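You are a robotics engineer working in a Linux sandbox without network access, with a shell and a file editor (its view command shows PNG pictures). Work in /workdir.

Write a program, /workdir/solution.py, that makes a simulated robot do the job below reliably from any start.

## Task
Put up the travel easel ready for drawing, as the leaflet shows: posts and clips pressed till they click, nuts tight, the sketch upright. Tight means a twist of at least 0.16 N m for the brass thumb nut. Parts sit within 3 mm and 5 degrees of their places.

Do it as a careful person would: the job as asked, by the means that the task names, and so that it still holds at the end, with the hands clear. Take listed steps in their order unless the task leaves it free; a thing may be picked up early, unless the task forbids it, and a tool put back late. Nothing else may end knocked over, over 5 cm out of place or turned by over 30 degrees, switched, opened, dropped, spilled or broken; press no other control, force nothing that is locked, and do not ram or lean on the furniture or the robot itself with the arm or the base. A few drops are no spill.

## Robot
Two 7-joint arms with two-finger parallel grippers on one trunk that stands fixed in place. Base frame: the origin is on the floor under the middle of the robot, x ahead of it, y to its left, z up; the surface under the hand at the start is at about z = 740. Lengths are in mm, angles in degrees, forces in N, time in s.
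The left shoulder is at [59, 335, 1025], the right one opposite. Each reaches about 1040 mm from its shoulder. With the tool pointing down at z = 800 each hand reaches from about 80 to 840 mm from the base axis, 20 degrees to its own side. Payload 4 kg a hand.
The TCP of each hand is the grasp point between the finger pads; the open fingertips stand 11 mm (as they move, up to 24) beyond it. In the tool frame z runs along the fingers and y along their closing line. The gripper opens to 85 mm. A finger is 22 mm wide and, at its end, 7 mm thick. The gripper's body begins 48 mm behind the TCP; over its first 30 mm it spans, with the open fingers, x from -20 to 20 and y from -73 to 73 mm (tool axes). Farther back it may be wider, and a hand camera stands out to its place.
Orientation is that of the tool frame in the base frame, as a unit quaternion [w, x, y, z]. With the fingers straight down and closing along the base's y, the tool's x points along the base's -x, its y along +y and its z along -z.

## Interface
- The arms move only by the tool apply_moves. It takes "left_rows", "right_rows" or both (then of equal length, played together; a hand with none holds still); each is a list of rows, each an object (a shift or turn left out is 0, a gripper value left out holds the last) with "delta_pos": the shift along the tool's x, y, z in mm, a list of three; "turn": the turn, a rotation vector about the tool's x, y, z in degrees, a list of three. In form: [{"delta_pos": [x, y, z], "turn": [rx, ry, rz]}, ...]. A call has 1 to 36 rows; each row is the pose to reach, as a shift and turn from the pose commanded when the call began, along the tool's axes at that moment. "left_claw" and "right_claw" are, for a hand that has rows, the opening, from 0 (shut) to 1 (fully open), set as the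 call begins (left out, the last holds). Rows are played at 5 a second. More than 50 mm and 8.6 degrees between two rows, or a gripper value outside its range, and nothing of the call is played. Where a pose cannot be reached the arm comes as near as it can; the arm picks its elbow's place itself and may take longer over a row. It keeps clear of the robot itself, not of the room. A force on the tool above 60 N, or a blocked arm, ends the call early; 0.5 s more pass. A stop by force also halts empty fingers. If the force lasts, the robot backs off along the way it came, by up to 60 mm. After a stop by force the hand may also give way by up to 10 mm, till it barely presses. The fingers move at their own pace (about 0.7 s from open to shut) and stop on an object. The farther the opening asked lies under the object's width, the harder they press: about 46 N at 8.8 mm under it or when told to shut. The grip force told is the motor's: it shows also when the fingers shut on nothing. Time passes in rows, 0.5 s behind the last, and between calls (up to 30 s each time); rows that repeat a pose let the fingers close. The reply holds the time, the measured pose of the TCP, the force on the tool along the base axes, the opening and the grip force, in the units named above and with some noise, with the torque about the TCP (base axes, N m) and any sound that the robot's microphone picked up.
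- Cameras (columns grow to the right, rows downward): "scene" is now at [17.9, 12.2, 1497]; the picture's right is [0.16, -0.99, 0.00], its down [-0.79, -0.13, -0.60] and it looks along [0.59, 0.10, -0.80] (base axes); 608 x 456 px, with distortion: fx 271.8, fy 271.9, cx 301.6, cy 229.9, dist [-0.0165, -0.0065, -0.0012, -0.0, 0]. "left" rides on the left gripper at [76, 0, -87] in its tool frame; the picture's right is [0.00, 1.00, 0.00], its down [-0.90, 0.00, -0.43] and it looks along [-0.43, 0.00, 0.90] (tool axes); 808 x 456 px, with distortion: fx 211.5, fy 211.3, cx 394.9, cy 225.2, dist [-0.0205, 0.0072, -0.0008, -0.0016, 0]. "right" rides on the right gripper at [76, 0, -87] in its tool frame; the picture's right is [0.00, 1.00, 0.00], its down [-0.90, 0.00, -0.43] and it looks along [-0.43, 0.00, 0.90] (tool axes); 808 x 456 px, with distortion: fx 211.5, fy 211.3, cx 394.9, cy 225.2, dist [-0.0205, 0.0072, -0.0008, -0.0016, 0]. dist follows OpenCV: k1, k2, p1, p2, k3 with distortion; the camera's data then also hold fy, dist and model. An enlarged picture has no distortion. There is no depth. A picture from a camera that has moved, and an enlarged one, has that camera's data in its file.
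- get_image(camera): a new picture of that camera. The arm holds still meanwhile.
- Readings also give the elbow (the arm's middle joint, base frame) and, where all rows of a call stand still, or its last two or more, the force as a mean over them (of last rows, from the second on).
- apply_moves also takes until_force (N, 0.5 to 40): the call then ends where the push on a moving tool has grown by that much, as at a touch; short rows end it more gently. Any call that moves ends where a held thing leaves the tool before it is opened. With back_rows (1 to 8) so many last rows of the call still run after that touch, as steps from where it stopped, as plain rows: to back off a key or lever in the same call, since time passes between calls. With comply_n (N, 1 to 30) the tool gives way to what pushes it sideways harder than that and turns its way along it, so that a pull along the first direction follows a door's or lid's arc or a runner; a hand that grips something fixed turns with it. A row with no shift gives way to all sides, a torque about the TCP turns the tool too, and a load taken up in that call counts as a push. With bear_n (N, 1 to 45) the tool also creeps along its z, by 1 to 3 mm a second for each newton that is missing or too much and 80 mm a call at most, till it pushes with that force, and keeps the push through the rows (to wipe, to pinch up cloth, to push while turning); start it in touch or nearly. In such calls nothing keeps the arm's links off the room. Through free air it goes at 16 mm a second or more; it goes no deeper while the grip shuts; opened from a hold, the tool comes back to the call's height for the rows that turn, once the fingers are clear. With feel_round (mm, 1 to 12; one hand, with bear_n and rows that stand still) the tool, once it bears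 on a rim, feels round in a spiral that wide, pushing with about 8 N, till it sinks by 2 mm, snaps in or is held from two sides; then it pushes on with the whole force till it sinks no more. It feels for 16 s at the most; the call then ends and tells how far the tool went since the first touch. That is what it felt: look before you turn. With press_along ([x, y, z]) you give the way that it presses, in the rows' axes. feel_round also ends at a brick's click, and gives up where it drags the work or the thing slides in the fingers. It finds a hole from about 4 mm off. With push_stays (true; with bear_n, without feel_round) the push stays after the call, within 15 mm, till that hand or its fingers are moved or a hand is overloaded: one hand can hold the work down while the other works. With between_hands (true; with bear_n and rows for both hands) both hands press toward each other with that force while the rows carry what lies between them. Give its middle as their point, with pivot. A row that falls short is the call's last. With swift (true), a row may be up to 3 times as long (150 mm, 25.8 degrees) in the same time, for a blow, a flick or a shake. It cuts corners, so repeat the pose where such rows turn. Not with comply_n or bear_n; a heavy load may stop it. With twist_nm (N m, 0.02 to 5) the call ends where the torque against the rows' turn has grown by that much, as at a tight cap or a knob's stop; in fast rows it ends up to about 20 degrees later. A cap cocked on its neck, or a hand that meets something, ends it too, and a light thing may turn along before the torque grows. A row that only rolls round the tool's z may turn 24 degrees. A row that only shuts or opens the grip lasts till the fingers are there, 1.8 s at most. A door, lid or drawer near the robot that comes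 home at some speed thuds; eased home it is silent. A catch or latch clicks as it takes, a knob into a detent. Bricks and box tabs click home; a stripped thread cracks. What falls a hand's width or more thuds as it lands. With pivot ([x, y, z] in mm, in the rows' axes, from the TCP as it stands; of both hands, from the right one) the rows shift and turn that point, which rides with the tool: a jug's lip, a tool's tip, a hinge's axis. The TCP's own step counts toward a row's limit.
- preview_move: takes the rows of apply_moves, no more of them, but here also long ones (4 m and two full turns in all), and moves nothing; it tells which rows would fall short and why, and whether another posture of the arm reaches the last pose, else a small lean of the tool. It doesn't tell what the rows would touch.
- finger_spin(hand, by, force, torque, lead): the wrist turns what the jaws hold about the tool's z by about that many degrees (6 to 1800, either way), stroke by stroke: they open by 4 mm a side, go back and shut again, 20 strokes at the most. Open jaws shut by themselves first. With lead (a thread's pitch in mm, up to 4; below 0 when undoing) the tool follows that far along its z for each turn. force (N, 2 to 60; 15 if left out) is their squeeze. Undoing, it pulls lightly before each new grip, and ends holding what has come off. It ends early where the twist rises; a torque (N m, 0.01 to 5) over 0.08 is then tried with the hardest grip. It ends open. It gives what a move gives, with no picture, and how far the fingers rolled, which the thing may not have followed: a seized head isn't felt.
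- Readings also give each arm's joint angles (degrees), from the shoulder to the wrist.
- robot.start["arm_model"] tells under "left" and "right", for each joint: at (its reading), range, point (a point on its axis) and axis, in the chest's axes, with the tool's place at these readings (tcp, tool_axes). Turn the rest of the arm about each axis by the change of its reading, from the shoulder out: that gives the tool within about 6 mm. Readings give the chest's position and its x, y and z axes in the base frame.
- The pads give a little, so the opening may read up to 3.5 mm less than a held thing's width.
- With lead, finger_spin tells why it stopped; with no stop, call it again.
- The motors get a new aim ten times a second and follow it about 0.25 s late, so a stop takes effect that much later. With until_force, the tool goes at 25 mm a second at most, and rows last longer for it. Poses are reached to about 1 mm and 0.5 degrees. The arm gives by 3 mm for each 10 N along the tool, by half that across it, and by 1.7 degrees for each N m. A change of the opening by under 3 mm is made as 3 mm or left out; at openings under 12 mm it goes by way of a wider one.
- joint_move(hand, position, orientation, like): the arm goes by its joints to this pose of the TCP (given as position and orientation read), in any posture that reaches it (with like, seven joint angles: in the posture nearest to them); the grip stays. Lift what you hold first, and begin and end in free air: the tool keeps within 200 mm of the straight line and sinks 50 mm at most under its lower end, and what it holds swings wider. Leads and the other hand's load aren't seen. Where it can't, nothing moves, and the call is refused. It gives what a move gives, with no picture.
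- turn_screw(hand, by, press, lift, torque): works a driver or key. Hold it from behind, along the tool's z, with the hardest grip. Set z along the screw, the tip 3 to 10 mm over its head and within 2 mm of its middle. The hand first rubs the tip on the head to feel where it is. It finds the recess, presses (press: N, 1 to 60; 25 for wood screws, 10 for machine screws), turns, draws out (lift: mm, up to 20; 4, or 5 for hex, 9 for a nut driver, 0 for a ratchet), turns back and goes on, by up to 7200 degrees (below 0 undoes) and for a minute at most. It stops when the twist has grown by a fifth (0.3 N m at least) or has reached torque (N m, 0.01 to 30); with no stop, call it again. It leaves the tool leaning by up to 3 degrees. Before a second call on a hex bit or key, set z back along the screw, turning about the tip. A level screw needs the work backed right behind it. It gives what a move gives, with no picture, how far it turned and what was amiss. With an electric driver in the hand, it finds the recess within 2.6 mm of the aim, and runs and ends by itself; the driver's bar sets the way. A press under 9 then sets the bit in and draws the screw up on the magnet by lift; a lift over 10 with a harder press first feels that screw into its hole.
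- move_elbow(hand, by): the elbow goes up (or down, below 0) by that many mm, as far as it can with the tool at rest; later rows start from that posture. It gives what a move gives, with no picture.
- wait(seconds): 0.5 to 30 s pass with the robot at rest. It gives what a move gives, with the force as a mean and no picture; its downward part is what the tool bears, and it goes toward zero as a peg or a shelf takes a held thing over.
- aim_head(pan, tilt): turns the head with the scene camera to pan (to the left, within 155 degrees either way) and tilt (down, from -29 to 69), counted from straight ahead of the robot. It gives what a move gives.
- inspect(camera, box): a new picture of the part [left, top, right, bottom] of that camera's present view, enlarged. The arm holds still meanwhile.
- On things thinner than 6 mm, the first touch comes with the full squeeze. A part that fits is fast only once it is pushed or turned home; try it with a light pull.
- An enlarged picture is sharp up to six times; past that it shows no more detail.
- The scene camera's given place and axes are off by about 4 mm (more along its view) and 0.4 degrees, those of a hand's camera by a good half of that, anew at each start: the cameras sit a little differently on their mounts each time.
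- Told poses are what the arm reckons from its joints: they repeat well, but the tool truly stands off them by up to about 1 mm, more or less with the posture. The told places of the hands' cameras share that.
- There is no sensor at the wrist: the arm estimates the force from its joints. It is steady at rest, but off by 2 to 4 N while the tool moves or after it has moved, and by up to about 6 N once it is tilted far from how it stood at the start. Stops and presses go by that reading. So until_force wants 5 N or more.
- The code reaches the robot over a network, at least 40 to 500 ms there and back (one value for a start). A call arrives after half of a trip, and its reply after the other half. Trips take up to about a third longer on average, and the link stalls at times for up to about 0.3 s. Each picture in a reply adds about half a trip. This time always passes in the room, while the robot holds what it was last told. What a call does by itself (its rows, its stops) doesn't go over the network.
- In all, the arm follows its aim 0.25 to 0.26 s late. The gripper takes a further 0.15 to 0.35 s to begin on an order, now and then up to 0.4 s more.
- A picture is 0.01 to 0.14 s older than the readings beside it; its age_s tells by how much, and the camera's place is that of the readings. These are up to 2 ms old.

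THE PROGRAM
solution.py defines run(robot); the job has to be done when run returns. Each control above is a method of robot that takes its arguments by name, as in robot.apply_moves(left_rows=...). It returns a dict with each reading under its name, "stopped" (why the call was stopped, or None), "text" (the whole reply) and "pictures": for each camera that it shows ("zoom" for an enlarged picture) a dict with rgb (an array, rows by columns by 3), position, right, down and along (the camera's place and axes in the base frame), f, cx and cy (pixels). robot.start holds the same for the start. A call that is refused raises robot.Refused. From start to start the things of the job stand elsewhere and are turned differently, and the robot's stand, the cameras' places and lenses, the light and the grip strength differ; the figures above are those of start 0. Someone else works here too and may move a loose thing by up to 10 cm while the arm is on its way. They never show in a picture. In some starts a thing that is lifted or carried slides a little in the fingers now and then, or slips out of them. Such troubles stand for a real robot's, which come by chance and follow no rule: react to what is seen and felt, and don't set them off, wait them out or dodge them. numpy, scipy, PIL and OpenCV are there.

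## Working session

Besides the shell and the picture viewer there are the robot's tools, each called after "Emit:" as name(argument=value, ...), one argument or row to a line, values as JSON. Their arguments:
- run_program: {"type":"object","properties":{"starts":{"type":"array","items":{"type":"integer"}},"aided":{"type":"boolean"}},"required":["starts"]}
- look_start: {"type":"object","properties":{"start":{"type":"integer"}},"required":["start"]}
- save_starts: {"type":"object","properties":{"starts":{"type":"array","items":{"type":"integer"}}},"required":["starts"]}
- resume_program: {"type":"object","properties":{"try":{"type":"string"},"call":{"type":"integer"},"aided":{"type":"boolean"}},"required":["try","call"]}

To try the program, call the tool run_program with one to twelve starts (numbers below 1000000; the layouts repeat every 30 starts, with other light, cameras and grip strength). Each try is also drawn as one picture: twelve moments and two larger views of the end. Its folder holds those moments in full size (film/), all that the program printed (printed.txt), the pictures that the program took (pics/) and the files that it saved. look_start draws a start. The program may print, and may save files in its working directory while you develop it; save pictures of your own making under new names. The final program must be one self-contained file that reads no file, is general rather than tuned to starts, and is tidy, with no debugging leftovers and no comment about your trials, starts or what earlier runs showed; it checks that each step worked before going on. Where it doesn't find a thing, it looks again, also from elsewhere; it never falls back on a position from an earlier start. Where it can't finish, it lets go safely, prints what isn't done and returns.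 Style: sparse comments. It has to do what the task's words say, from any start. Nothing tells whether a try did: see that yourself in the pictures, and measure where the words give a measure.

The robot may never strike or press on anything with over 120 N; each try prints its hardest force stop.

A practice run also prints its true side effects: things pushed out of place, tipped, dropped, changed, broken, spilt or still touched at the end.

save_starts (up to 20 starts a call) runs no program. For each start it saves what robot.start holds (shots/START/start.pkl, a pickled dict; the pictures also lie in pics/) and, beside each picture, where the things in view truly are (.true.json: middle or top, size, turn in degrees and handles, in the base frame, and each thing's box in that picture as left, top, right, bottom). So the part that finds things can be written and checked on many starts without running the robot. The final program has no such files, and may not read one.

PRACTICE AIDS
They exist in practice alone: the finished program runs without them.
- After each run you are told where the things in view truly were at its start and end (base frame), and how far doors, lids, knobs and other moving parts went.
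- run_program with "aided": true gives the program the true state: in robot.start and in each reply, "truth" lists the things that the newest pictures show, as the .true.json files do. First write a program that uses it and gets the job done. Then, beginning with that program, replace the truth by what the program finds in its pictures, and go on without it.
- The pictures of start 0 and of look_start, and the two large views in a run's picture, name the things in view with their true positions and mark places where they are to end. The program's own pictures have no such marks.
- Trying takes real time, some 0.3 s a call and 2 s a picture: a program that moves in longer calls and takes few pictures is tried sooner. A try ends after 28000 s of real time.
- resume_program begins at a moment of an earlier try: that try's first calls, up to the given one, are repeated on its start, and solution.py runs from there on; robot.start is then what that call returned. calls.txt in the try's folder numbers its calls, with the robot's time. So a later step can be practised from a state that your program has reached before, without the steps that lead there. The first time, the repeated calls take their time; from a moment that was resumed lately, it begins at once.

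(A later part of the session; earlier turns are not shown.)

View /tmp/a.png

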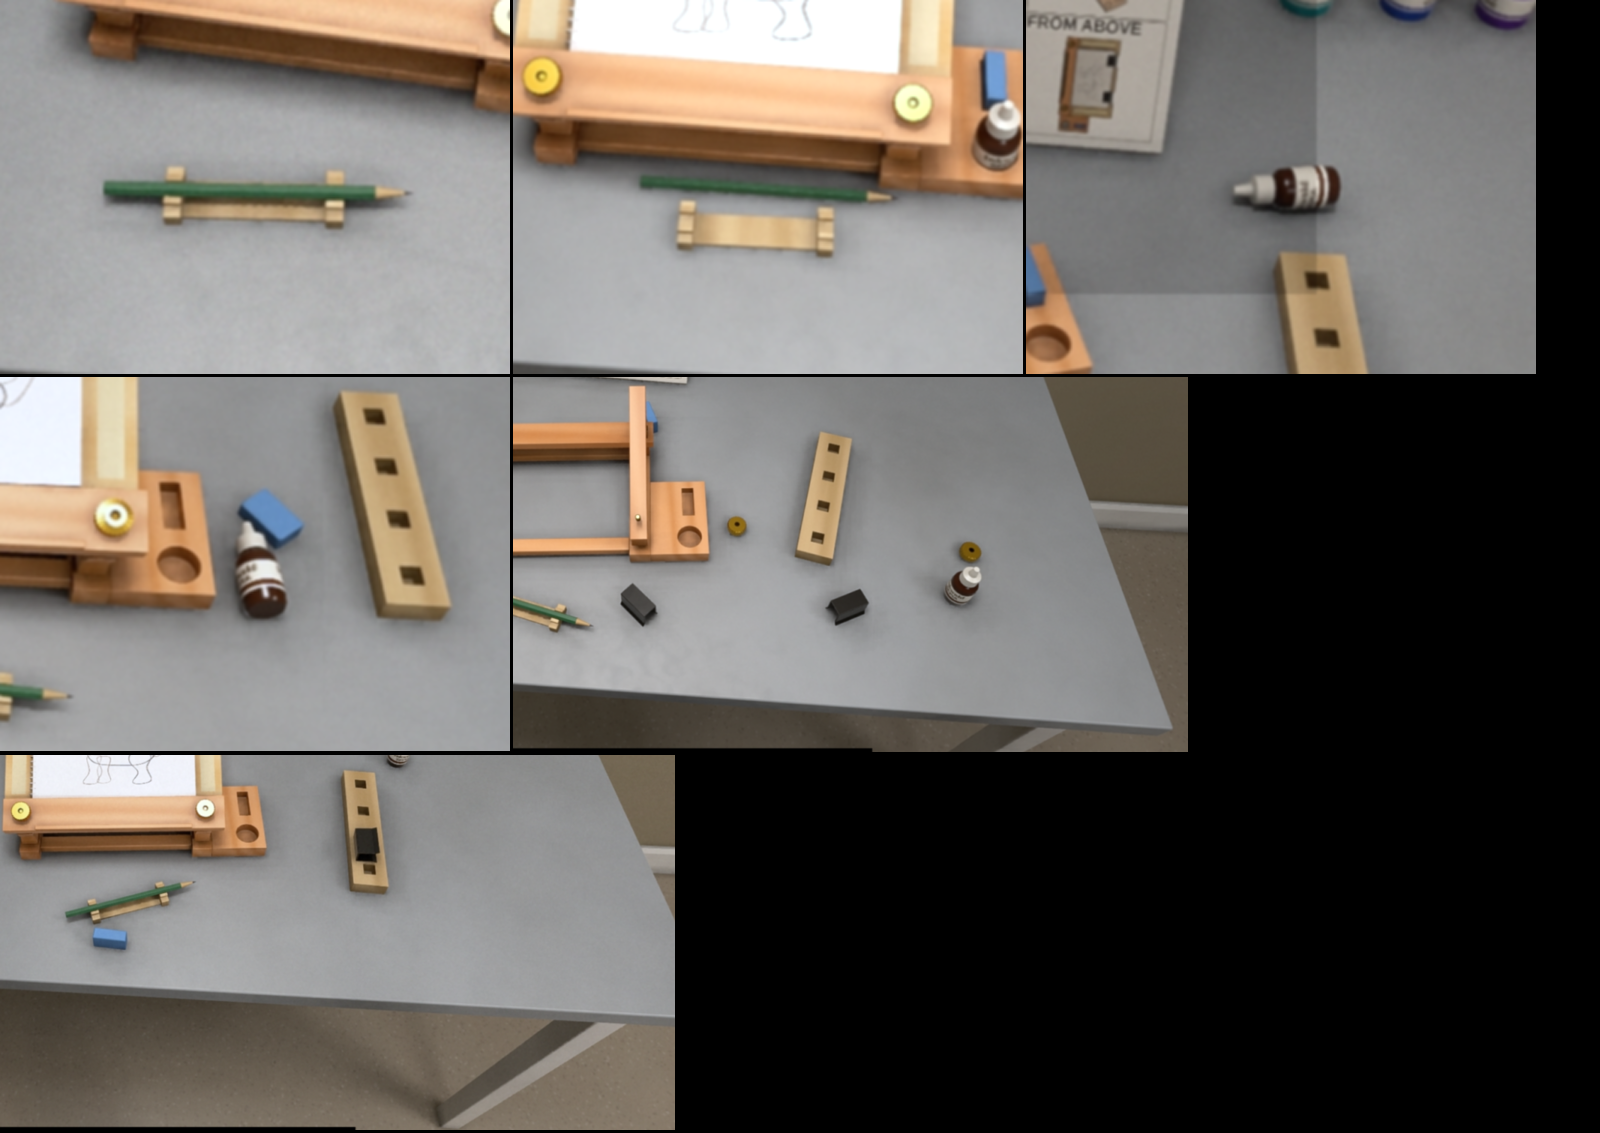

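```bash
cd /workdir/dev; ls; wc -l [a-j]_*.py; cat a_geom.py b_models.py
```

```text
a_geom.py
b_models.py
build.py
c_vision.py
checks.py
clips.py
d_search.py
dry.py
dry30.py
e_robot.py
ed.py
f_table.py
g_plan.py
h_job.py
i_steps.py
k1.py
lg.sh
lg2.sh
m1.py
m2.py
m3.py
m4.py
m5.py
m6.py
margin.py
metro.py
mont.py
ortho.py
p1.py
p2.py
p3.py
plib.py
probe_lib.py
s1.py
sabotage.py
slips.py
t1.py
t2.py
t3.py
t4.py
t5.py
t6.py
t7.py
tools.py
truth.py
y_extra.py
z_trace.py
  227 a_geom.py
  221 b_models.py
  245 c_vision.py
   77 d_search.py
  187 e_robot.py
  213 f_table.py
  157 g_plan.py
  298 h_job.py
  258 i_steps.py
 1883 total
"""Puts up the travel easel as its leaflet shows.

Every part is known as a small solid model. A part is found by its colour and outline, and its
pose is then fitted to the edges in enlarged hand-camera pictures: before it is gripped, in the
hand next to its seat, and once more after it was let go. Lengths are in mm, angles in degrees.
"""
import contextlib
import functools
import itertools
import re

import cv2
import numpy as np
from scipy.optimize import least_squares
from scipy.spatial import ConvexHull, cKDTree
from scipy.spatial.transform import Rotation

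X, Y, Z = np.eye(3)
TABLE = 740.0


class Trouble(Exception):
    """A step did not work and may be tried again."""


# ---------------------------------------------------------------- poses (4 x 4 matrices)

def unit(v):
    v = np.asarray(v, float)
    return v / (np.linalg.norm(v, axis=-1, keepdims=True) + 1e-12)


def pose(place=(0, 0, 0), rotvec=(0, 0, 0)):
    T = np.eye(4)
    T[:3, :3] = Rotation.from_rotvec(rotvec, degrees=True).as_matrix()
    T[:3, 3] = place
    return T


def shift(x=0.0, y=0.0, z=0.0):
    T = np.eye(4)
    T[:3, 3] = x, y, z
    return T


def turn(axis, angle):
    return pose(rotvec=np.multiply(axis, angle))


def frame(place, y, z):
    T = shift(*place)
    T[:3, 2] = unit(z)
    T[:3, 0] = unit(np.cross(y, z))
    T[:3, 1] = np.cross(T[:3, 2], T[:3, 0])
    return T


def inv(T):
    return np.linalg.inv(T)


def carry(T, points):
    return np.asarray(points, float) @ T[:3, :3].T + T[:3, 3]


def moved(T, by):
    return shift(*by) @ T


def rotvec(T):
    return Rotation.from_matrix(T[:3, :3]).as_rotvec(degrees=True)


def apart(A, B):
    """Distance and angle between two poses."""
    return np.linalg.norm(A[:3, 3] - B[:3, 3]), np.linalg.norm(rotvec(inv(A) @ B))


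def angle(a, b):
    return np.degrees(np.arccos(np.clip(np.sum(unit(a) * unit(b), -1), -1, 1)))


def heading(v):
    return np.degrees(np.arctan2(v[1], v[0]))


def swing(a, b):
    """The shortest turn from direction a to direction b, as a rotation vector."""
    return unit(np.cross(a, b)) * angle(a, b)


def blend(A, B, step, turn_step=8.0, laps=0):
    """Poses from A (left out) to B; laps adds whole turns about the z axis."""
    tip = swing(A[:3, 2], B[:3, 2])
    roll = rotvec(inv(pose(rotvec=tip) @ A) @ B)[2] + 360 * laps
    way = B[:3, 3] - A[:3, 3]
    n = int(max(np.linalg.norm(way) / step, np.hypot(np.linalg.norm(tip), roll) / turn_step)) + 1
    poses = []
    for t in np.arange(1, n + 1) / n:
        T = pose(rotvec=tip * t) @ A @ turn(Z, roll * t)
        T[:3, 3] = A[:3, 3] + way * t
        poses.append(T)
    return poses


# ---------------------------------------------------------------- solid models

def box(x, y, z):
    return np.array(list(itertools.product(x, y, z)), float)


def square(half, z):
    return box((-half, half), (-half, half), (z,))


def oblong(x, y, z):
    return np.array([[x[0], y[0], z], [x[1], y[0], z], [x[1], y[1], z], [x[0], y[1], z]], float)


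def circle(radius, z, at=(0, 0), n=20):
    a = np.arange(n) * 2 * np.pi / n
    return np.c_[at[0] + radius * np.cos(a), at[1] + radius * np.sin(a), np.full(n, z)]


def lathe(*rings, at=(0, 0), n=20):
    return np.vstack([circle(radius, z, at, n) for radius, z in rings])


def prism(outline, x):
    """An outline in y and z, drawn out along x."""
    return np.array([(u, y, z) for u in x for y, z in outline], float)


class Shape:
    """Convex solids, each with a tint, and the rims of holes (outline, outward normal) in them."""

    def __init__(self, solids, rims=(), step=1.2):
        self.solids = [np.asarray(corners, float) for corners, _ in solids]
        self.tints = [tint for _, tint in solids]
        self.corners = np.vstack(self.solids)
        self.middle = (self.corners.min(0) + self.corners.max(0)) / 2
        self.radius = np.linalg.norm(self.corners - self.middle, axis=1).max()
        self.hulls = [ConvexHull(corners) for corners in self.solids]
        self.faces = [h.equations[np.unique(h.equations.round(3) + 0.0, axis=0, return_index=True)[1]]
                      for h in self.hulls]
        self.planes = np.vstack(self.faces)
        self.first = np.cumsum([0] + [len(f) for f in self.faces[:-1]])
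        self.rims, self.step = rims, step

    @staticmethod
    def union(members):
        solids = [(carry(T, corners), tint) for shape, T in members
                  for corners, tint in zip(shape.solids, shape.tints)]
        rims = [(carry(T, outline), T[:3, :3] @ normal) for shape, T in members for outline, normal in shape.rims]
        return Shape(solids, rims, 1.5)

    def depth(self, points):
        """How far outside the shape the points lie, at least; below 0 they are inside."""
        d = points @ self.planes[:, :3].T + self.planes[:, 3]
        return np.maximum.reduceat(d, self.first, axis=1).min(1)

    def hides(self, eye, points, swell=-0.15):
        a = points @ self.planes[:, :3].T + self.planes[:, 3] - swell
        b = self.planes[:, :3] @ eye + self.planes[:, 3] - swell
        t = a / np.where(a == b, 1e-9, a - b)
        enter = np.where(a > 0, np.where(b < 0, t, 9), 0)
        leave = np.where(b > 0, np.where(a < 0, t, -9), 1)
        return (np.maximum.reduceat(enter, self.first, axis=1)
                < np.minimum.reduceat(leave, self.first, axis=1)).any(1)

    def edges(self):
        """Rows of point, direction, the normals of the two faces, and the solid (-1: a rim)."""
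        lines = []
        for k, hull in enumerate(self.hulls):
            normals = hull.equations[:, :3]
            for i, neighbours in enumerate(hull.neighbors):
                for c, j in enumerate(neighbours):
                    if j > i and normals[i] @ normals[j] < 0.9999:
                        a, b = hull.points[np.delete(hull.simplices[i], c)]
                        lines.append((a, b, normals[i], normals[j], k))
        for outline, normal in self.rims:
            for a, b in zip(outline, np.roll(outline, 1, 0)):
                lines.append((a, b, normal, unit(outline.mean(0) - (a + b) / 2), -1))
        rows = []
        for a, b, n1, n2, k in lines:
            n = max(1, round(np.linalg.norm(b - a) / self.step))
            rows += [[*(a + (b - a) * t), *unit(b - a), *n1, *n2, k] for t in (np.arange(n) + 0.5) / n]
        rows = np.array(rows)
        across = unit(rows[:, 6:9] - rows[:, 9:12]) * 0.5
        buried = np.minimum(self.depth(rows[:, :3] + across), self.depth(rows[:, :3] - across)) < -0.02
        return rows[~buried | (rows[:, 12] < 0)]

    @functools.cache
    def skin(self, spacing):
        """Rows of point, normal and solid, spread over the outer surface."""
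        rows = []
        for k, hull in enumerate(self.hulls):
            for triangle, plane in zip(hull.points[hull.simplices], hull.equations):
                apex = np.argmin(np.linalg.norm(np.roll(triangle, 1, 0) - np.roll(triangle, 2, 0), axis=1))
                a, b, c = np.roll(triangle, -apex, 0)
                for t in np.linspace(0, 1, int(np.linalg.norm(b - a) / spacing * 1.5) + 2):
                    line = np.linspace(a + t * (b - a), a + t * (c - a),
                                       int(t * np.linalg.norm(c - b) / spacing * 1.5) + 2)
                    rows.append(np.c_[line, np.tile([*plane[:3], k], (len(line), 1))])
        rows = np.vstack(rows)
        rows = rows[self.depth(rows[:, :3] + 0.1 * rows[:, 3:6]) > 0]
        cell = np.c_[np.round(rows[:, :3] / spacing), np.round(rows[:, 3:6])] + 0.0
        return rows[np.unique(cell, axis=0, return_index=True)[1]]

    def rests(self):
        """The poses in which the shape can lie on a level top, with its middle over the origin."""
        centre = np.average([(s.min(0) + s.max(0)) / 2 for s in self.solids], 0,
                            [h.volume for h in self.hulls])
        hull, rests = ConvexHull(self.corners), []
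        for plane in hull.equations:
            if any(angle(-T[2, :3], plane[:3]) < 20 for T in rests):
                continue
            T = pose(rotvec=swing(plane[:3], -Z) if plane[2] < 0.9999 else 180 * X)
            points = carry(T, self.corners)
            foot = points[points[:, 2] < points[:, 2].min() + 0.05, :2]
            rim = ConvexHull(foot, qhull_options='QJ').equations
            weight = carry(T, centre)
            if -(rim[:, :2] @ weight[:2] + rim[:, 2]).max() > 0.03 * (weight[2] - points[:, 2].min()):
                rests.append(moved(T, -np.r_[carry(T, self.middle)[:2], points[:, 2].min()]))
        return rests


# ---------------------------------------------------------------- the parts
# The easel's frame lies on the table between the four sockets: x to the right, y to the back.

SLOPE = 25.0
DECK = 22.0
POST_X, POST_Y = 115.0, 68.0
SHORT_RISE = 30.0
TALL_RISE = SHORT_RISE + 2 * POST_Y * np.tan(np.radians(SLOPE))
COLLAR = 30.0
RAMP = shift(z=DECK + (SHORT_RISE + TALL_RISE) / 2) @ turn(X, SLOPE)
STUD_Y, ARM_THICK, LEDGE_THICK = -67.3, 15.6, 18.0
FACE = RAMP @ shift(0, STUD_Y + 20, ARM_THICK)
NOTCH_X, NOTCH_Y = 65.0, 150.0


def post_shape(rise, collar):
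    top = shift(z=rise) @ turn(X, SLOPE)
    lean = np.tan(np.radians(SLOPE))
    neck = [(x, y, rise + y * lean - 2.4) for x in (-10, 10) for y in (-10, 10)]
    crown = carry(top, box((-8.5, 8.5), (-9.5, 9.5), (0,)))
    solids = [(np.vstack([square(10, 0), neck, crown]), 'wood'),
              (np.vstack([square(7, 0), square(7, -13.4), square(5, -16.1)]), 'wood'),
              (carry(top, lathe((4.04, 0), (4.04, 8.5), (2.3, 10.2), n=16)), 'pale')]
    if collar:
        solids.append((box((-13, 13), (-10, 10), (0, COLLAR)), 'wood'))
    return Shape(solids, step=0.8)


def base_shape():
    solids = [(box((x - 13, x + 13), (-90, 90), (3, DECK)), 'wood') for x in (-POST_X, POST_X)]
    solids += [(box((-102, 102), (y - 8.8, y + 8.8), (7, 17)), 'wood') for y in (-72, 72)]
    solids += [(box((x - 1, x + 1), (-70, 70), (0, 3)), None) for x in (-POST_X, POST_X)]
    solids.append((box((128, 200), (-90, 16), (3, DECK)), 'wood'))
    rims = [oblong((x - 7.3, x + 7.3), (y - 7.3, y + 7.3), DECK)
            for x in (-POST_X, POST_X) for y in (-POST_Y, POST_Y)]
    rims += [oblong((169.4, 184.6), (-35.6, 5.6), DECK), circle(15.3, DECK, (177, -66))]
    return Shape(solids, [(rim, Z) for rim in rims], step=1.5)


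def rail_shape():
    rims = [(oblong((x - 10.7, x + 10.7), (-10.7, 10.7), z), side * Z)
            for x in (-POST_X, POST_X) for z, side in ((0, -1), (12, 1))]
    return Shape([(box((-133, 133), (-17, 17), (0, 12)), 'wood')], rims)


def arm_shape():
    solids = [(box((-10, 10), (-91, 97), (0, ARM_THICK)), 'wood'),
              (lathe((3, ARM_THICK), (3, 43.2), (2.3, 44), at=(0, STUD_Y), n=12), 'brass')]
    return Shape(solids, [(circle(4.6, 0, (0, y)), -Z) for y in (-75, 75)])


def ledge_shape():
    solids = [(box((-140, 140), (-22, 20), (0, LEDGE_THICK)), 'wood'),
              (box((-98, 98), (-22, -17), (LEDGE_THICK, 25)), 'wood')]
    return Shape(solids, [(circle(3.8, z, (x, 0)), side * Z)
                          for x in (-POST_X, POST_X) for z, side in ((0, -1), (LEDGE_THICK, 1))])


def board_shape():
    solids = [(box((-140, 140), (0, NOTCH_Y), (0, 6)), 'pale')]
    for low, high in (((-140, -85.5), (-140, -89)), ((-44.5, 44.5), (-41, 41)), ((85.5, 140), (89, 140))):
        solids.append((np.vstack([box(low, (NOTCH_Y,), (0, 6)), box(high, (157,), (0, 6))]), 'pale'))
    solids += [(box((x - 5, x + 5), (27, 116), (-8, 0)), 'wood') for x in (-98.5, 98.5)]
    return Shape(solids, step=2.0)


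def clip_shape():
    solids = [(box((-20, 20), (0, 1.6), (-9.5, 9.5)), 'black')]
    for side in (-1, 1):
        wall = [(0, 7.9), (0, 9.5), (-19.2, 7.9), (-19.2, 9.5)]
        flare = [(-19.2, 7.9), (-19.2, 9.5), (-24.8, 10.5), (-24.8, 12.1)]
        solids += [(prism(np.multiply(part, (1, side)), (-20, 20)), 'black') for part in (wall, flare)]
    return Shape(solids, step=0.8)


def pencil_shape():
    along = turn(Y, 90) @ turn(Z, 30)
    return Shape([(carry(along, lathe((4, -86), (4, 68), n=6)), 'green'),
                  (carry(along, lathe((3.5, 68), (1, 82), n=12)), 'pale'),
                  (carry(along, lathe((1, 82), (0.3, 86), n=6)), None)])


def holder_shape():
    rims = [(oblong((x - 7.6, x + 7.6), (-7.6, 7.6), 20), Z) for x in (-72, -24, 24, 72)]
    return Shape([(box((-96, 96), (-22, 22), (0, 20)), 'pale')], rims, step=1.5)


SHAPES = {
    'base': base_shape(),
    'tall post': post_shape(TALL_RISE, True),
    'short post': post_shape(SHORT_RISE, False),
    'rail': rail_shape(),
    'arm': arm_shape(),
    'ledge': ledge_shape(),
    'nut': Shape([(lathe((11.2, 3), (11.8, 3.6), (11.8, 12.4), (11.2, 13)), 'brass'),
                  (lathe((7, 0), (7, 3)), 'brass')],
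                 [(circle(3.3, 0), -Z), (circle(3.3, 13), Z)], step=0.8),
    'board': board_shape(),
    'pad': Shape([(box((-105, 105), (0, 148), (0, 9)), 'white')], step=2.0),
    'clip': clip_shape(),
    'bottle': Shape([(lathe((13, 0), (14.5, 2), (14.5, 7)), 'black'), (lathe((14.5, 7), (14.5, 27)), None),
                     (lathe((14.5, 27), (14.5, 38), (12, 43), (8, 45.7)), 'black'),
                     (lathe((10.1, 45.7), (10.1, 58), (5, 60)), 'white'),
                     (lathe((5, 60), (3, 72), n=12), 'white')], step=1.0),
    'eraser': Shape([(np.vstack([box((-7, 7), (-19, 19), (1, 25)), box((-6, 6), (-20, 20), (1, 25)),
                                box((-6, 6), (-19, 19), (0, 26))]), 'blue')], step=0.8),
    'pencil': pencil_shape(),
    'holder': holder_shape(),
    'cradle': Shape([(box((x - 5, x + 5), (-15, 15), (0, 17)), 'pale') for x in (-45, 45)]
                    + [(box((-40, 40), (-15, 15), (0, 3)), 'pale')]),
    'rack': Shape([(box((-75, 75), (-76, 16), (0, 6)), None)]
                  + [(box((-75, 75), (y - 3, y + 3), (6, 28)), 'pale') for y in (-65, 5)], step=3),
    'leaflet': Shape([(carry(turn(X, 60), box((-210, 210), (0, 300), (0, 3))), 'white'),
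                      (box((-209, 209), (4, 180), (0, 3)), None),
                      (prism([(8, 3), (172, 3), (140, 235)], (-128, 128)), None)], step=4),
}
UPRIGHT = turn(X, 90)
RIDERS = {
    'rack': [('board', shift(z=6) @ UPRIGHT), ('pad', shift(0, -51, 6) @ UPRIGHT)],
    'holder': [('tall post', shift(x, 0, 20)) for x in (-24, 24)],
    'cradle': [('pencil', shift(4, 0, 15.7))],
}


MOUNT = frame((75.6, 0, -86), (-0.9027, 0, -0.4303), (-0.4303, 0, 0.9027))


def fingertip(width):
    """How far the fingertips stand beyond the TCP at this opening."""
    return np.sqrt(57.13 ** 2 - (min(width, 85) / 2 - 4.93) ** 2) - 32.4


def open_pads():
    """The edges of the open finger pads that the hand's camera sees free of the linkage."""
    tip = fingertip(85)
    arc = [(6 + 5 * np.cos(a), tip - 5 + 5 * np.sin(a)) for a in np.radians([0, 22.5, 45, 67.5, 90])]
    outline = [(x * side, z) for x, z in [(11, tip - 30), *arc] for side in (-1, 1)]
    pads = Shape([([(x, side * y, z) for x, z in outline for y in (42.7, 49.3)], 'black')
                  for side in (-1, 1)], step=0.5)
    x, _, z = pads.edges[:, :3].T
    pads.edges = pads.edges[(z > tip - 9) | (x < -10.9) & (z > tip - 29)]
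    return pads


@functools.cache
def gripper(width, cameras=True):
    """The gripper at an opening, with the wrist and what stands out from it, in the tool's frame."""
    tip, gap = fingertip(width), width / 2
    arc = [(6 + 5 * np.cos(a), tip - 5 + 5 * np.sin(a)) for a in np.radians([0, 45, 90])]
    pad = [(x * side, y, z) for x, z in [(11, tip - 38), *arc] for side in (-1, 1) for y in (gap, gap + 6.6)]
    finger = prism([(gap + 6, tip - 5), (gap + 10, tip - 10), (gap + 15, tip - 32), (gap + 6, tip - 38)], (-8, 8))
    knuckle = prism([(gap + 6, tip - 38), (gap + 15, tip - 30), (gap + 30, tip - 47), (gap + 31, tip - 55),
                     (62 + width / 14, -66 - width / 4), (30, -95)], (-14, 14))
    link = prism([(gap + 3, tip - 42), (gap + 13, tip - 42), (20, -80), (6, -72)], (-20, 20))
    solids = [np.multiply(part, (1, side, 1)) for part in (pad, finger, knuckle, link) for side in (-1, 1)]
    solids.append(np.vstack([box((-22, 22), (-38, 38), (-56,)), lathe((45, -100), (47, -360), n=8)]))
    if cameras:
        solids += [box((-60, -30), (-22, 22), (-128, -82)), box((40, 95), (-17, 17), (-118, -80)),
                   box((0, 84), (-47, 47), (-165, -130))]
    return Shape([(solid, 'black') for solid in solids])


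# ---------------------------------------------------------------- how the parts are held

def yaws(count):
    return [turn(Z, 360 * k / count) for k in range(count)]


def grips(points, spans, bites, leans=60, toward=-Z, rolls=(np.eye(4),), skews=(), makeshift=False):
    """Rows for Grips. spans: closing line and width; bites: how far the fingertips go past the point."""
    rows = []
    for point, (line, width), lean, bite, side, roll, skew in itertools.product(
            points, spans, range(-leans, leans + 1, 15), bites, (1, -1), rolls, (0, *skews)):
        T = roll @ frame(point, side * line, carry(turn(line, lean), toward)) @ turn(X, skew)
        cost = 0.15 * (bites[0] - bite) + 0.02 * np.linalg.norm(np.subtract(point, points[0])) + 0.25 * abs(skew)
        rows.append((T @ shift(z=bite - fingertip(width)), width, abs(lean), makeshift or skew != 0, cost + 2 * makeshift))
    return rows


class Grips:
    """Tool poses in a part's frame, each with the width between the pads and a cost.

    A makeshift grip only serves to fetch a part that lies awkwardly and to set it down elsewhere.
    """

    def __init__(self, *groups):
        self.poses, self.widths, self.leans, self.makeshift, self.costs = map(np.array, zip(*itertools.chain(*groups)))


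def round_spans(width):
    return [(T[:3, 0], width) for T in yaws(12)[:6]]


PENCIL_ROLLS = [turn(X, roll) for roll in (0, -30, 30, -60, 60, -15, 15)]
GRIPS = {
    'tall post': Grips(grips([(0, 0, 64)], [(X, 20), (Y, 20)], (11, 6, 3), 135, skews=(-15, 15))),
    'short post': Grips(grips([(0, 0, 15)], [(X, 20), (Y, 20)], (9, 6, 3), 135, skews=(-15, 15))),
    'rail': Grips(grips([(x, 0, 6) for x in (0, -28, 28, -56, 56, -84, 84)], [(Y, 34)], (4.3, 2.6, 0.5), 45)),
    'arm': Grips(grips([(0, y, 7.5) for y in (0, -25, 25, 50)], [(X, 20)], (5.5, 4, 2, 0), 45, skews=(-12, 12)),
                 grips([(0, STUD_Y, 33)], [(Y, 6)], (3.5,), makeshift=True)),
    'ledge': Grips(grips([(x, -1, 9) for x in (0, -36, 36, -72, 72)], [(Y, 42)], (7, 5, 3), 45)),
    'nut': Grips(grips([(0, 0, 8)], round_spans(23.6), (5.5, 2.5, 0.5), 45),
                 grips([(0, 0, 5)], round_spans(23.6), (3, 0.5), 45, Z, makeshift=True)),
    'board': Grips(grips([(0, 135, 3)], [(Z, 6)], (4,), 45, -Y)),
    'pad': Grips(grips([(0, 126, 4.5)], [(Z, 9)], (4,), 45, -Y)),
    'clip': Grips(grips([(0, 2.5, z) for z in (-8, 8)], [(X, 40)], (7.5,), 90, -Y, skews=(-12, 12)),
                  grips([(0, -14, z) for z in (-4, 4)], [(X, 40)], (7.5, 4), 60, Y, makeshift=True),
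                  grips([(x, -5, 0) for x in (-12, 12)], [(Z, 19)], (6,), 90, -Y, makeshift=True)),
    'eraser': Grips(grips([(0, 0, 21)], [(X, 14), (Y, 40)], (5, 3, 0), 45),
                    grips([(0, 0, 17)], [(Y, 40)], (3, 1), 75, makeshift=True)),
    'bottle': Grips(grips([(0, 0, 32)], round_spans(29), (7, 3))),
    'pencil': Grips(grips([(x, 0, 0) for x in (0, -20, 20)], [(Y, 7)], (4.5, 2.2), 30, rolls=PENCIL_ROLLS)),
}
# Turns that leave a part as it is, and turns that leave it much alike from afar.
SAME = {'rail': yaws(2), 'nut': yaws(12), 'bottle': yaws(12), 'eraser': yaws(2),
        'clip': [np.eye(4), turn(Y, 180)], 'pencil': PENCIL_ROLLS}
ALIKE = {'tall post': yaws(4), 'short post': yaws(4) + [turn(X, 180) @ T for T in yaws(4)],
         'arm': yaws(2), 'ledge': yaws(2), 'pencil': yaws(2), 'cradle': yaws(2),
         'clip': [turn(X, 90 * k) for k in range(4)]}
```

```bash
cd /workdir/dev; cat c_vision.py d_search.py
```

```text
# ---------------------------------------------------------------- seeing

def ramp(x, low, high):
    return np.clip((x - low) / (high - low), 0, 1)


class View:
    """An enlarged picture, with its camera's pose and the colour of the table top in it."""

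    def __init__(self, picture, place, grey):
        self.place, self.f = place, picture['f']
        self.centre = np.array([picture['cx'], picture['cy']])
        self.size = np.array(picture['rgb'].shape[1::-1])
        self.image = cv2.GaussianBlur(picture['rgb'].astype(np.float32), (0, 0), 0.8) / np.float32(grey)
        self.blockers = []

    def project(self, points):
        c = (points - self.place[:3, 3]) @ self.place[:3, :3]
        depth = np.maximum(c[..., 2], 1)
        return self.centre + self.f * c[..., :2] / depth[..., None], depth

    def inside(self, uv, rim=3):
        return ((uv > rim) & (uv < self.size - 1 - rim)).all(-1)

    def rays(self, uv):
        return np.c_[(uv - self.centre) / self.f, np.ones(len(uv))] @ self.place[:3, :3].T

    @staticmethod
    def read(image, uv):
        flat = np.float32(uv).reshape(-1, 2)
        grid = np.resize(flat, (len(flat) // 1000 + 1, 1000, 2))
        values = cv2.remap(image, grid, None, cv2.INTER_LINEAR, borderMode=cv2.BORDER_REPLICATE)
        return values.reshape(-1, *image.shape[2:])[:len(flat)].reshape(*uv.shape[:-1], *image.shape[2:])

    def tints(self):
        """For each tint, how much every pixel looks like it."""
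        r, g, b = np.moveaxis(np.log(self.image + 0.04), 2, 0)
        red, yellow = r - g, g - b
        light = self.image.mean(2)
        warm = ramp(red + yellow, 0.12, 0.26) * ramp(light, 0.1, 0.2)
        ruddy = red - 0.68 * yellow
        plain = ramp(np.abs(red) + np.abs(yellow), 0.3, 0.18)
        bare = plain * ramp(light, 0.6, 0.75) * ramp(light, 1.6, 1.4)
        ground = (cv2.blur(bare * light, (201, 201)) + 0.02) / (cv2.blur(bare, (201, 201)) + 0.02)
        black = ramp(self.image.max(2) / ground, 0.62, 0.46)
        return {
            'wood': warm * ramp(ruddy, -0.05, 0.02),
            'pale': warm * ramp(ruddy, 0.08, 0.01) * ramp(yellow, 0.95, 0.7),
            'brass': ramp(yellow - 1.3 * np.abs(red), 0.2, 0.4) * ramp(yellow + 0.2 * ramp(light, 1.1, 1.4), 0.45, 0.65),
            'blue': ramp(-red - yellow, 0.25, 0.45) * ramp(-yellow, 0.05, 0.15),
            'green': ramp(-red, 0.15, 0.3) * ramp(yellow, -0.05, 0.05),
            'black': black,
            'white': plain * ramp(light, 0.6, 1.5),
            'clutter': 1 - plain * (1 - black) * ramp(light, 1.5, 1.3),
        }

    def grain(self):
        """The edges in the picture, as vectors of up to unit length at twice their angle."""
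        scale = 8 * (self.image.mean(2, keepdims=True) + 0.35)
        u, v = (cv2.Sobel(self.image, -1, *order) / scale for order in ((1, 0), (0, 1)))
        u, v = (1.6 * change - 0.6 * change.mean(2, keepdims=True) for change in (u, v))
        return np.dstack([(u * u - v * v).sum(2), (2 * u * v).sum(2)]) / ((u * u + v * v).sum(2, keepdims=True) + 1e-3)

    def seen(self, points, things):
        """Which points lie in the picture and behind none of the things (shape, pose, swell)."""
        free = self.inside(self.project(points)[0])
        eye = self.place[:3, 3]
        rays = unit(points - eye)
        for shape, T, swell in [*things, *self.blockers]:
            to = carry(T, shape.middle) - eye
            near = free & (to @ to - (rays @ to) ** 2 < (shape.radius + 5) ** 2)
            if near.any():
                back = inv(T)
                free[near] = ~shape.hides(carry(back, eye), carry(back, points[near]), swell)
        return free


def camera_pose(picture):
    return frame(picture['position'], picture['down'], picture['along'])


def table_grey(picture):
    """The commonest colour on the table top."""
    view = View(picture, camera_pose(picture), (1, 1, 1))
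    uv = view.project(box(range(320, 800, 16), range(-450, 500, 16), (TABLE,)))[0]
    colours = view.read(view.image, uv[view.inside(uv)]) + 1
    logs = np.log(colours)
    traits = np.c_[np.diff(logs) / 0.05, logs[:, 1] / 0.2]
    likeness = np.exp(-((traits[:, None] - traits) ** 2).sum(2))
    alike = colours[likeness[likeness.sum(1).argmax()] > 0.1]
    return alike.mean(0) * np.percentile(alike[:, 1], 70) / alike[:, 1].mean()


def stitch(pictures):
    """One picture from enlarged ones that a camera took from the same place."""
    f = pictures[0]['f']
    spans = np.array([[(np.array(corner) - (p['cx'], p['cy'])) * f / p['f']
                       for corner in ((0, 0), p['rgb'].shape[1::-1])] for p in pictures])
    low, high = spans.min((0, 1)), spans.max((0, 1))
    rgb = np.zeros((*(high - low).astype(int)[::-1], 3), np.uint8)
    for p, span in zip(pictures, spans):
        cv2.warpAffine(p['rgb'], np.c_[np.eye(2) * f / p['f'], span[0] - low], rgb.shape[1::-1], rgb,
                       borderMode=cv2.BORDER_TRANSPARENT)
    return dict(pictures[0], rgb=rgb, cx=-low[0], cy=-low[1])


def visible_edges(view, shape, T, others):
    """Edge points that the view shows: rows of shape.edges, and which of them are outline."""
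    rows = shape.edges
    to_eye = unit(carry(inv(T), view.place[:3, 3]) - rows[:, :3])
    first, second = (to_eye * rows[:, 6:9]).sum(1), (to_eye * rows[:, 9:12]).sum(1)
    rim = rows[:, 12] < 0
    outline = ~rim & (first * second < 0)
    crease = ~rim & (np.minimum(first, second) > 0.12) & ((rows[:, 6:9] * rows[:, 9:12]).sum(1) < 0.5)
    keep = np.flatnonzero(outline | crease | rim & (first > 0.15))
    keep = keep[view.inside(view.project(carry(T, rows[keep, :3]))[0])]
    length = np.cumsum(np.linalg.norm(np.cross(to_eye[keep], rows[keep, 3:6]), axis=1)) * min(700 / (len(keep) + 1), 1)
    keep = keep[np.diff(np.floor(length), prepend=-1) > 0]
    keep = keep[view.seen(carry(T, rows[keep, :3]), [(shape, T, -0.15), *others])]
    inward = np.where((first < second)[:, None], -rows[:, 6:9], -rows[:, 9:12])
    return rows[keep], outline[keep], inward[keep]


def find_edges(view, shape, T, others, reach):
    """Looks across each visible edge for its trace in the picture, up to reach mm away.

    Gives the points, the planes through the camera in which they are seen, their weights,
    the size of a pixel there, and whether they are outline.
    """
    rows, outline, inward = visible_edges(view, shape, T, others)
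    if len(rows) < 4:
        return np.zeros((0, 3)), np.zeros((0, 4)), *np.zeros((3, 0))
    points = carry(T, rows[:, :3])
    uv, depth = view.project(points)
    along = unit(view.project(points + rows[:, 3:6] @ T[:3, :3].T)[0] - uv)
    across = along[:, ::-1] * [1, -1]
    across[((view.project(points + inward @ T[:3, :3].T)[0] - uv) * across).sum(1) > 0] *= -1
    span = np.clip(reach * view.f / depth, 3.0, 45)
    k = np.arange(-int(span.max()) - 3, int(span.max()) + 4)
    line = uv[:, None] + k[:, None] * across[:, None]
    colour = sum(view.read(view.image, line + side * along[:, None]) for side in (-1.5, 0, 1.5)) / 3
    change = np.gradient(colour, axis=1)
    light = change.mean(2, keepdims=True)
    contrast = np.sqrt(light[..., 0] ** 2 + 2.5 * ((change - light) ** 2).sum(2))
    strength = contrast / (colour.mean(2) + 0.35)
    own = np.zeros_like(contrast)
    for solid in np.unique(rows[outline, 12]).astype(int):
        if shape.tints[solid]:
            mine = outline & (rows[:, 12] == solid)
            own[mine] = view.read(view.tints[shape.tints[solid]], line[mine])
    leaving = np.clip(np.roll(own, 3, 1) - np.roll(own, -3, 1), 0, 1)
    peak = (contrast >= np.roll(contrast, 1, 1)) & (contrast > np.roll(contrast, -1, 1))
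    peak &= (strength > 0.012) & (np.abs(k) <= span[:, None])
    merit = peak * np.sqrt(np.minimum(strength, 0.08)) * (1 + 2.5 * leaving) * np.exp(-(k / span[:, None]) ** 2)
    n, best = np.arange(len(rows)), merit.argmax(1).clip(1, len(k) - 2)
    before, at, after = (contrast[n, best + d] for d in (-1, 0, 1))
    offset = k[best] + np.clip(0.5 * (before - after) / np.minimum(before - 2 * at + after, -1e-9), -0.5, 0.5)
    trace = uv + offset[:, None] * across
    normal = unit(np.cross(view.rays(trace), view.rays(trace + across[:, ::-1] * [1, -1])))
    weight = (merit.max(1) > 0) * np.where(outline | (rows[:, 12] < 0), 1.0, 0.35)
    return rows[:, :3], np.c_[normal, -normal @ view.place[:3, 3]], weight, depth / view.f, outline


def sweep(view, shape, T, others, spans, axes, count=3):
    """The poses round T at which the view's edges run most like the shape's; spans as a fit's give."""
    rows = visible_edges(view, shape, T, others)[0]
    if len(rows) < 8:
        return []
    rows = rows[::len(rows) // 160 + 1]
    points = carry(T, rows[:, :3])
    uv, depth = view.project(points)
    u, v = unit(view.project(points + rows[:, 3:6] @ T[:3, :3].T)[0] - uv).T
    points = carry(inv(axes), points)
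    steps = np.repeat([1.5, np.degrees(1.5 / np.linalg.norm(points - points.mean(0), axis=1).max())], 3)
    counts = np.minimum(np.round(np.divide(spans, steps)), [14, 14, 14, 6, 6, 6]).astype(int)
    cells = np.array(list(itertools.product(*(range(-n, n + 1) for n in counts))))
    changes = cells * np.divide(spans, np.maximum(counts, 1))
    turns = Rotation.from_rotvec(changes[:, 3:], degrees=True).as_matrix()
    placed = carry(axes, points @ turns.transpose(0, 2, 1) + changes[:, None, :3])
    grain = cv2.GaussianBlur(view.grain, (0, 0), max(0.8 * view.f / np.median(depth), 0.8))
    runs = np.c_[v * v - u * u, -2 * u * v]
    scores = np.maximum((view.read(grain, view.project(placed)[0]) * runs).sum(2), 0)
    scores, poses = np.sqrt(scores + 0.02) @ (np.maximum(runs @ runs.T, 0) ** 2).sum(1) ** -0.5, []
    for _ in range(count):
        best = scores.argmax()
        poses.append(axes @ pose(changes[best, :3], changes[best, 3:]) @ inv(axes) @ T)
        scores[np.abs(cells - cells[best])[:, :3].max(1) < 3] = 0
    return poses


class Fit:
    """A pose fitted to edges: support is the share of them that was found where it should be."""

    def __init__(self, shape, T, views, others=(), give=(5, 5, 5, 5, 5, 5), axes=None, reach=3.0):
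        """give: how far the pose may shift along and turn about the axes (a pose; else the room's).

        A seventh unknown lets the outline swell or shrink a little, as blur makes it do.
        """
        axes = shift(*carry(T, shape.middle)) if axes is None else axes
        others = [(s, at, 0.6) for s, at in others]
        start, change = T, np.zeros(7)
        self.support = 0.0
        for search in (reach, reach * 0.7, max(reach * 0.4, 1.5), 1.2, 0.9):
            found = [find_edges(view, shape, T, others, search) for view in views]
            points, planes, weight, pixel, outline = (np.concatenate(column) for column in zip(*found))
            if np.count_nonzero(weight) < 8:
                break
            normals = planes[:, :3] @ axes[:3, :3]
            for _ in range(5):
                placed = carry(T, points)
                miss = (placed * planes[:, :3]).sum(1) + planes[:, 3] + change[6] * outline
                scale = np.hypot(search * 0.3, pixel * 0.7)
                trust = weight / (1 + (miss / scale) ** 2) ** 2 / (0.25 ** 2 + pixel ** 2) * min(40 / weight.sum(), 1)
                J = np.c_[normals, np.radians(np.cross(carry(inv(axes), placed), normals)), outline]
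                prior = np.diag(1 / np.square([*give, 0.12]))
                change -= np.linalg.solve(J.T * trust @ J + prior, J.T @ (trust * miss) + prior @ change)
                T = axes @ pose(change[:3], change[3:6]) @ inv(axes) @ start
            close = (weight > 0) & (np.abs(miss) < np.hypot(0.4, 1.2 * pixel))
            counts = np.where(weight == 0.35, 0.35, 1)
            facing = counts[:, None] * (planes[:, :3] @ T[:3, :3]) ** 4
            weakest = ((close @ facing + 1) / (facing.sum(0) + 1)).min()
            self.support = 0.6 * (close @ counts) / counts.sum() + 0.4 * weakest
        self.pose, self.change = T, change[:6]
        self.tint = tint_match(shape, T, views, others)
        self.score = self.support * self.tint
        self.good = self.support > (0.55 if self.tint > 0.3 else 0.85)


def tint_match(shape, T, views, others):
    """The share of the shape's visible surface that has its tint."""
    rows, hits = shape.skin(max(2.0, round(shape.radius / 25))), []
    points = carry(T, rows[:, :3])
    for view in views:
        facing = np.flatnonzero((unit(view.place[:3, 3] - points) * (rows[:, 3:6] @ T[:3, :3].T)).sum(1) > 0.3)
        facing = facing[::len(facing) // 400 + 1]
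        facing = facing[view.seen(points[facing], [(shape, T, -0.15), *others])]
        for solid in np.unique(rows[facing, 6]).astype(int):
            if shape.tints[solid]:
                uv = view.project(points[facing[rows[facing, 6] == solid]])[0]
                hits.append(view.read(view.tints[shape.tints[solid]], uv))
    return float(np.concatenate(hits).mean()) if hits else 0.0


def paint(canvas, outlines, value=1):
    for points in outlines:
        hull = cv2.convexHull(np.float32(np.clip(points, -1e4, 1e4)))
        cv2.fillConvexPoly(canvas, np.int32(hull * 8), value, shift=3)


def unexplained(view, things):
    """The view's tints, less what the known things (shape, pose) cover."""
    known = np.zeros(view.image.shape[:2], np.uint8)
    for shape, T, *_ in [*things, *view.blockers]:
        for solid in shape.solids:
            uv, depth = view.project(carry(T, solid))
            if depth.min() > 5:
                paint(known, [uv])
    known = cv2.dilate(known, np.ones((3, 3)))
    return {name: tint * (1 - known) for name, tint in view.tints.items()}


class Search:
    """Slides and turns the outline of a shape, lying as in rest, over the tints of a view."""

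    def __init__(self, view, tints, shape, rest):
        self.view, self.tints, self.shape, self.rest = view, tints, shape, rest
        self.names = sorted(set(shape.tints) - {None})
        self.foreign = 'white' if self.names == ['white'] else 'clutter'
        corners = carry(rest, shape.corners)
        self.height, self.width = np.ptp(corners[:, 2]), np.hypot(*corners[:, :2].T).max()
        self.level = TABLE + corners[:, 2].min() + self.height / 2

    def stencil(self, T, origin, pixel, half):
        """Weights on the level through origin: for each tint inside the outline, for clutter round it."""
        eye = self.view.place[:3, 3]
        rays = [carry(T, solid) - eye for solid in self.shape.solids]
        labels = np.zeros((2 * half + 1, 2 * half + 1), np.uint8)
        for k in np.argsort([-np.linalg.norm(r.sum(0)) / len(r) for r in rays]):
            shadow = eye + rays[k] * (origin[2] - eye[2]) / rays[k][:, 2:] - origin
            tint = self.shape.tints[k]
            paint(labels, [shadow[:, :2] / pixel + half], self.names.index(tint) + 1 if tint else 9)
        layers = [np.float32(labels == k + 1) for k in range(len(self.names))]
        area = max(sum(layer.sum() for layer in layers), 1)
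        ring = np.float32(cv2.dilate(labels, np.ones((5, 5))) > 0) - (labels > 0)
        return [layer / area for layer in layers] + [ring * -0.7 / max(ring.sum(), 1)]

    def scan(self, x, y, cell, pixel, yaws):
        """The peaks (score, x, y, yaw) within cell pixels of a spot."""
        origin, eye = np.array([x, y, self.level]), self.view.place[:3, 3]
        slant = min(np.hypot(*(origin - eye)[:2]) / (eye[2] - self.level), 2)
        half = int((self.width * 1.15 + self.height * slant / 1.6) / pixel) + 3
        steps = np.arange(-cell - half, cell + half + 1) * pixel
        uv = np.float32(self.view.project(origin + np.dstack(np.meshgrid(steps, steps, 0)))[0])
        maps = [cv2.remap(self.tints[name], uv, None, cv2.INTER_LINEAR) for name in self.names + [self.foreign]]
        best, best_yaw = np.zeros((2, 2 * cell + 1, 2 * cell + 1))
        for yaw in yaws:
            weights = self.stencil(pose((x, y, TABLE), Z * yaw) @ self.rest, origin, pixel, half)
            if any(w.sum() > 0.15 and m.sum() < 0.25 * np.count_nonzero(w) for m, w in zip(maps, weights)):
                break
            score = sum(cv2.matchTemplate(m, w, cv2.TM_CCORR) for m, w in zip(maps, weights))
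            best_yaw[score > best] = yaw
            best = np.maximum(best, score)
        return [(best[r, c], x + (c - cell) * pixel, y + (r - cell) * pixel, best_yaw[r, c])
                for r, c in np.argwhere((best > 0.1) & (best == cv2.dilate(best, np.ones((7, 7)))))]

    def best(self, area, headings=(0, 360), count=8):
        """The likeliest poses, with their scores, in an area given by its x and y limits."""
        pixel = np.clip(self.shape.radius / 20, 2.2, 10)
        cell = int(np.clip(9000 / self.height, 16 * pixel + 70, 300) / pixel / 2)
        yaw_step = 120 * pixel / self.width
        yaws = np.arange(*headings, yaw_step)
        spots = itertools.product(*(np.arange(low, high, 2 * cell * pixel) + cell * pixel for low, high in area))
        peaks = sorted((peak for x, y in spots for peak in self.scan(x, y, cell, pixel, yaws)), reverse=True)
        found = []
        for _, x, y, yaw in peaks[:count + 2]:
            finer = self.scan(x, y, 9, pixel / 2.5, yaw + np.linspace(-1, 1, 9) * yaw_step)
            found += sorted(finer)[-1:]
        return [(score, pose((x, y, TABLE), Z * yaw) @ self.rest) for score, x, y, yaw in sorted(found)[::-1][:count]]
```

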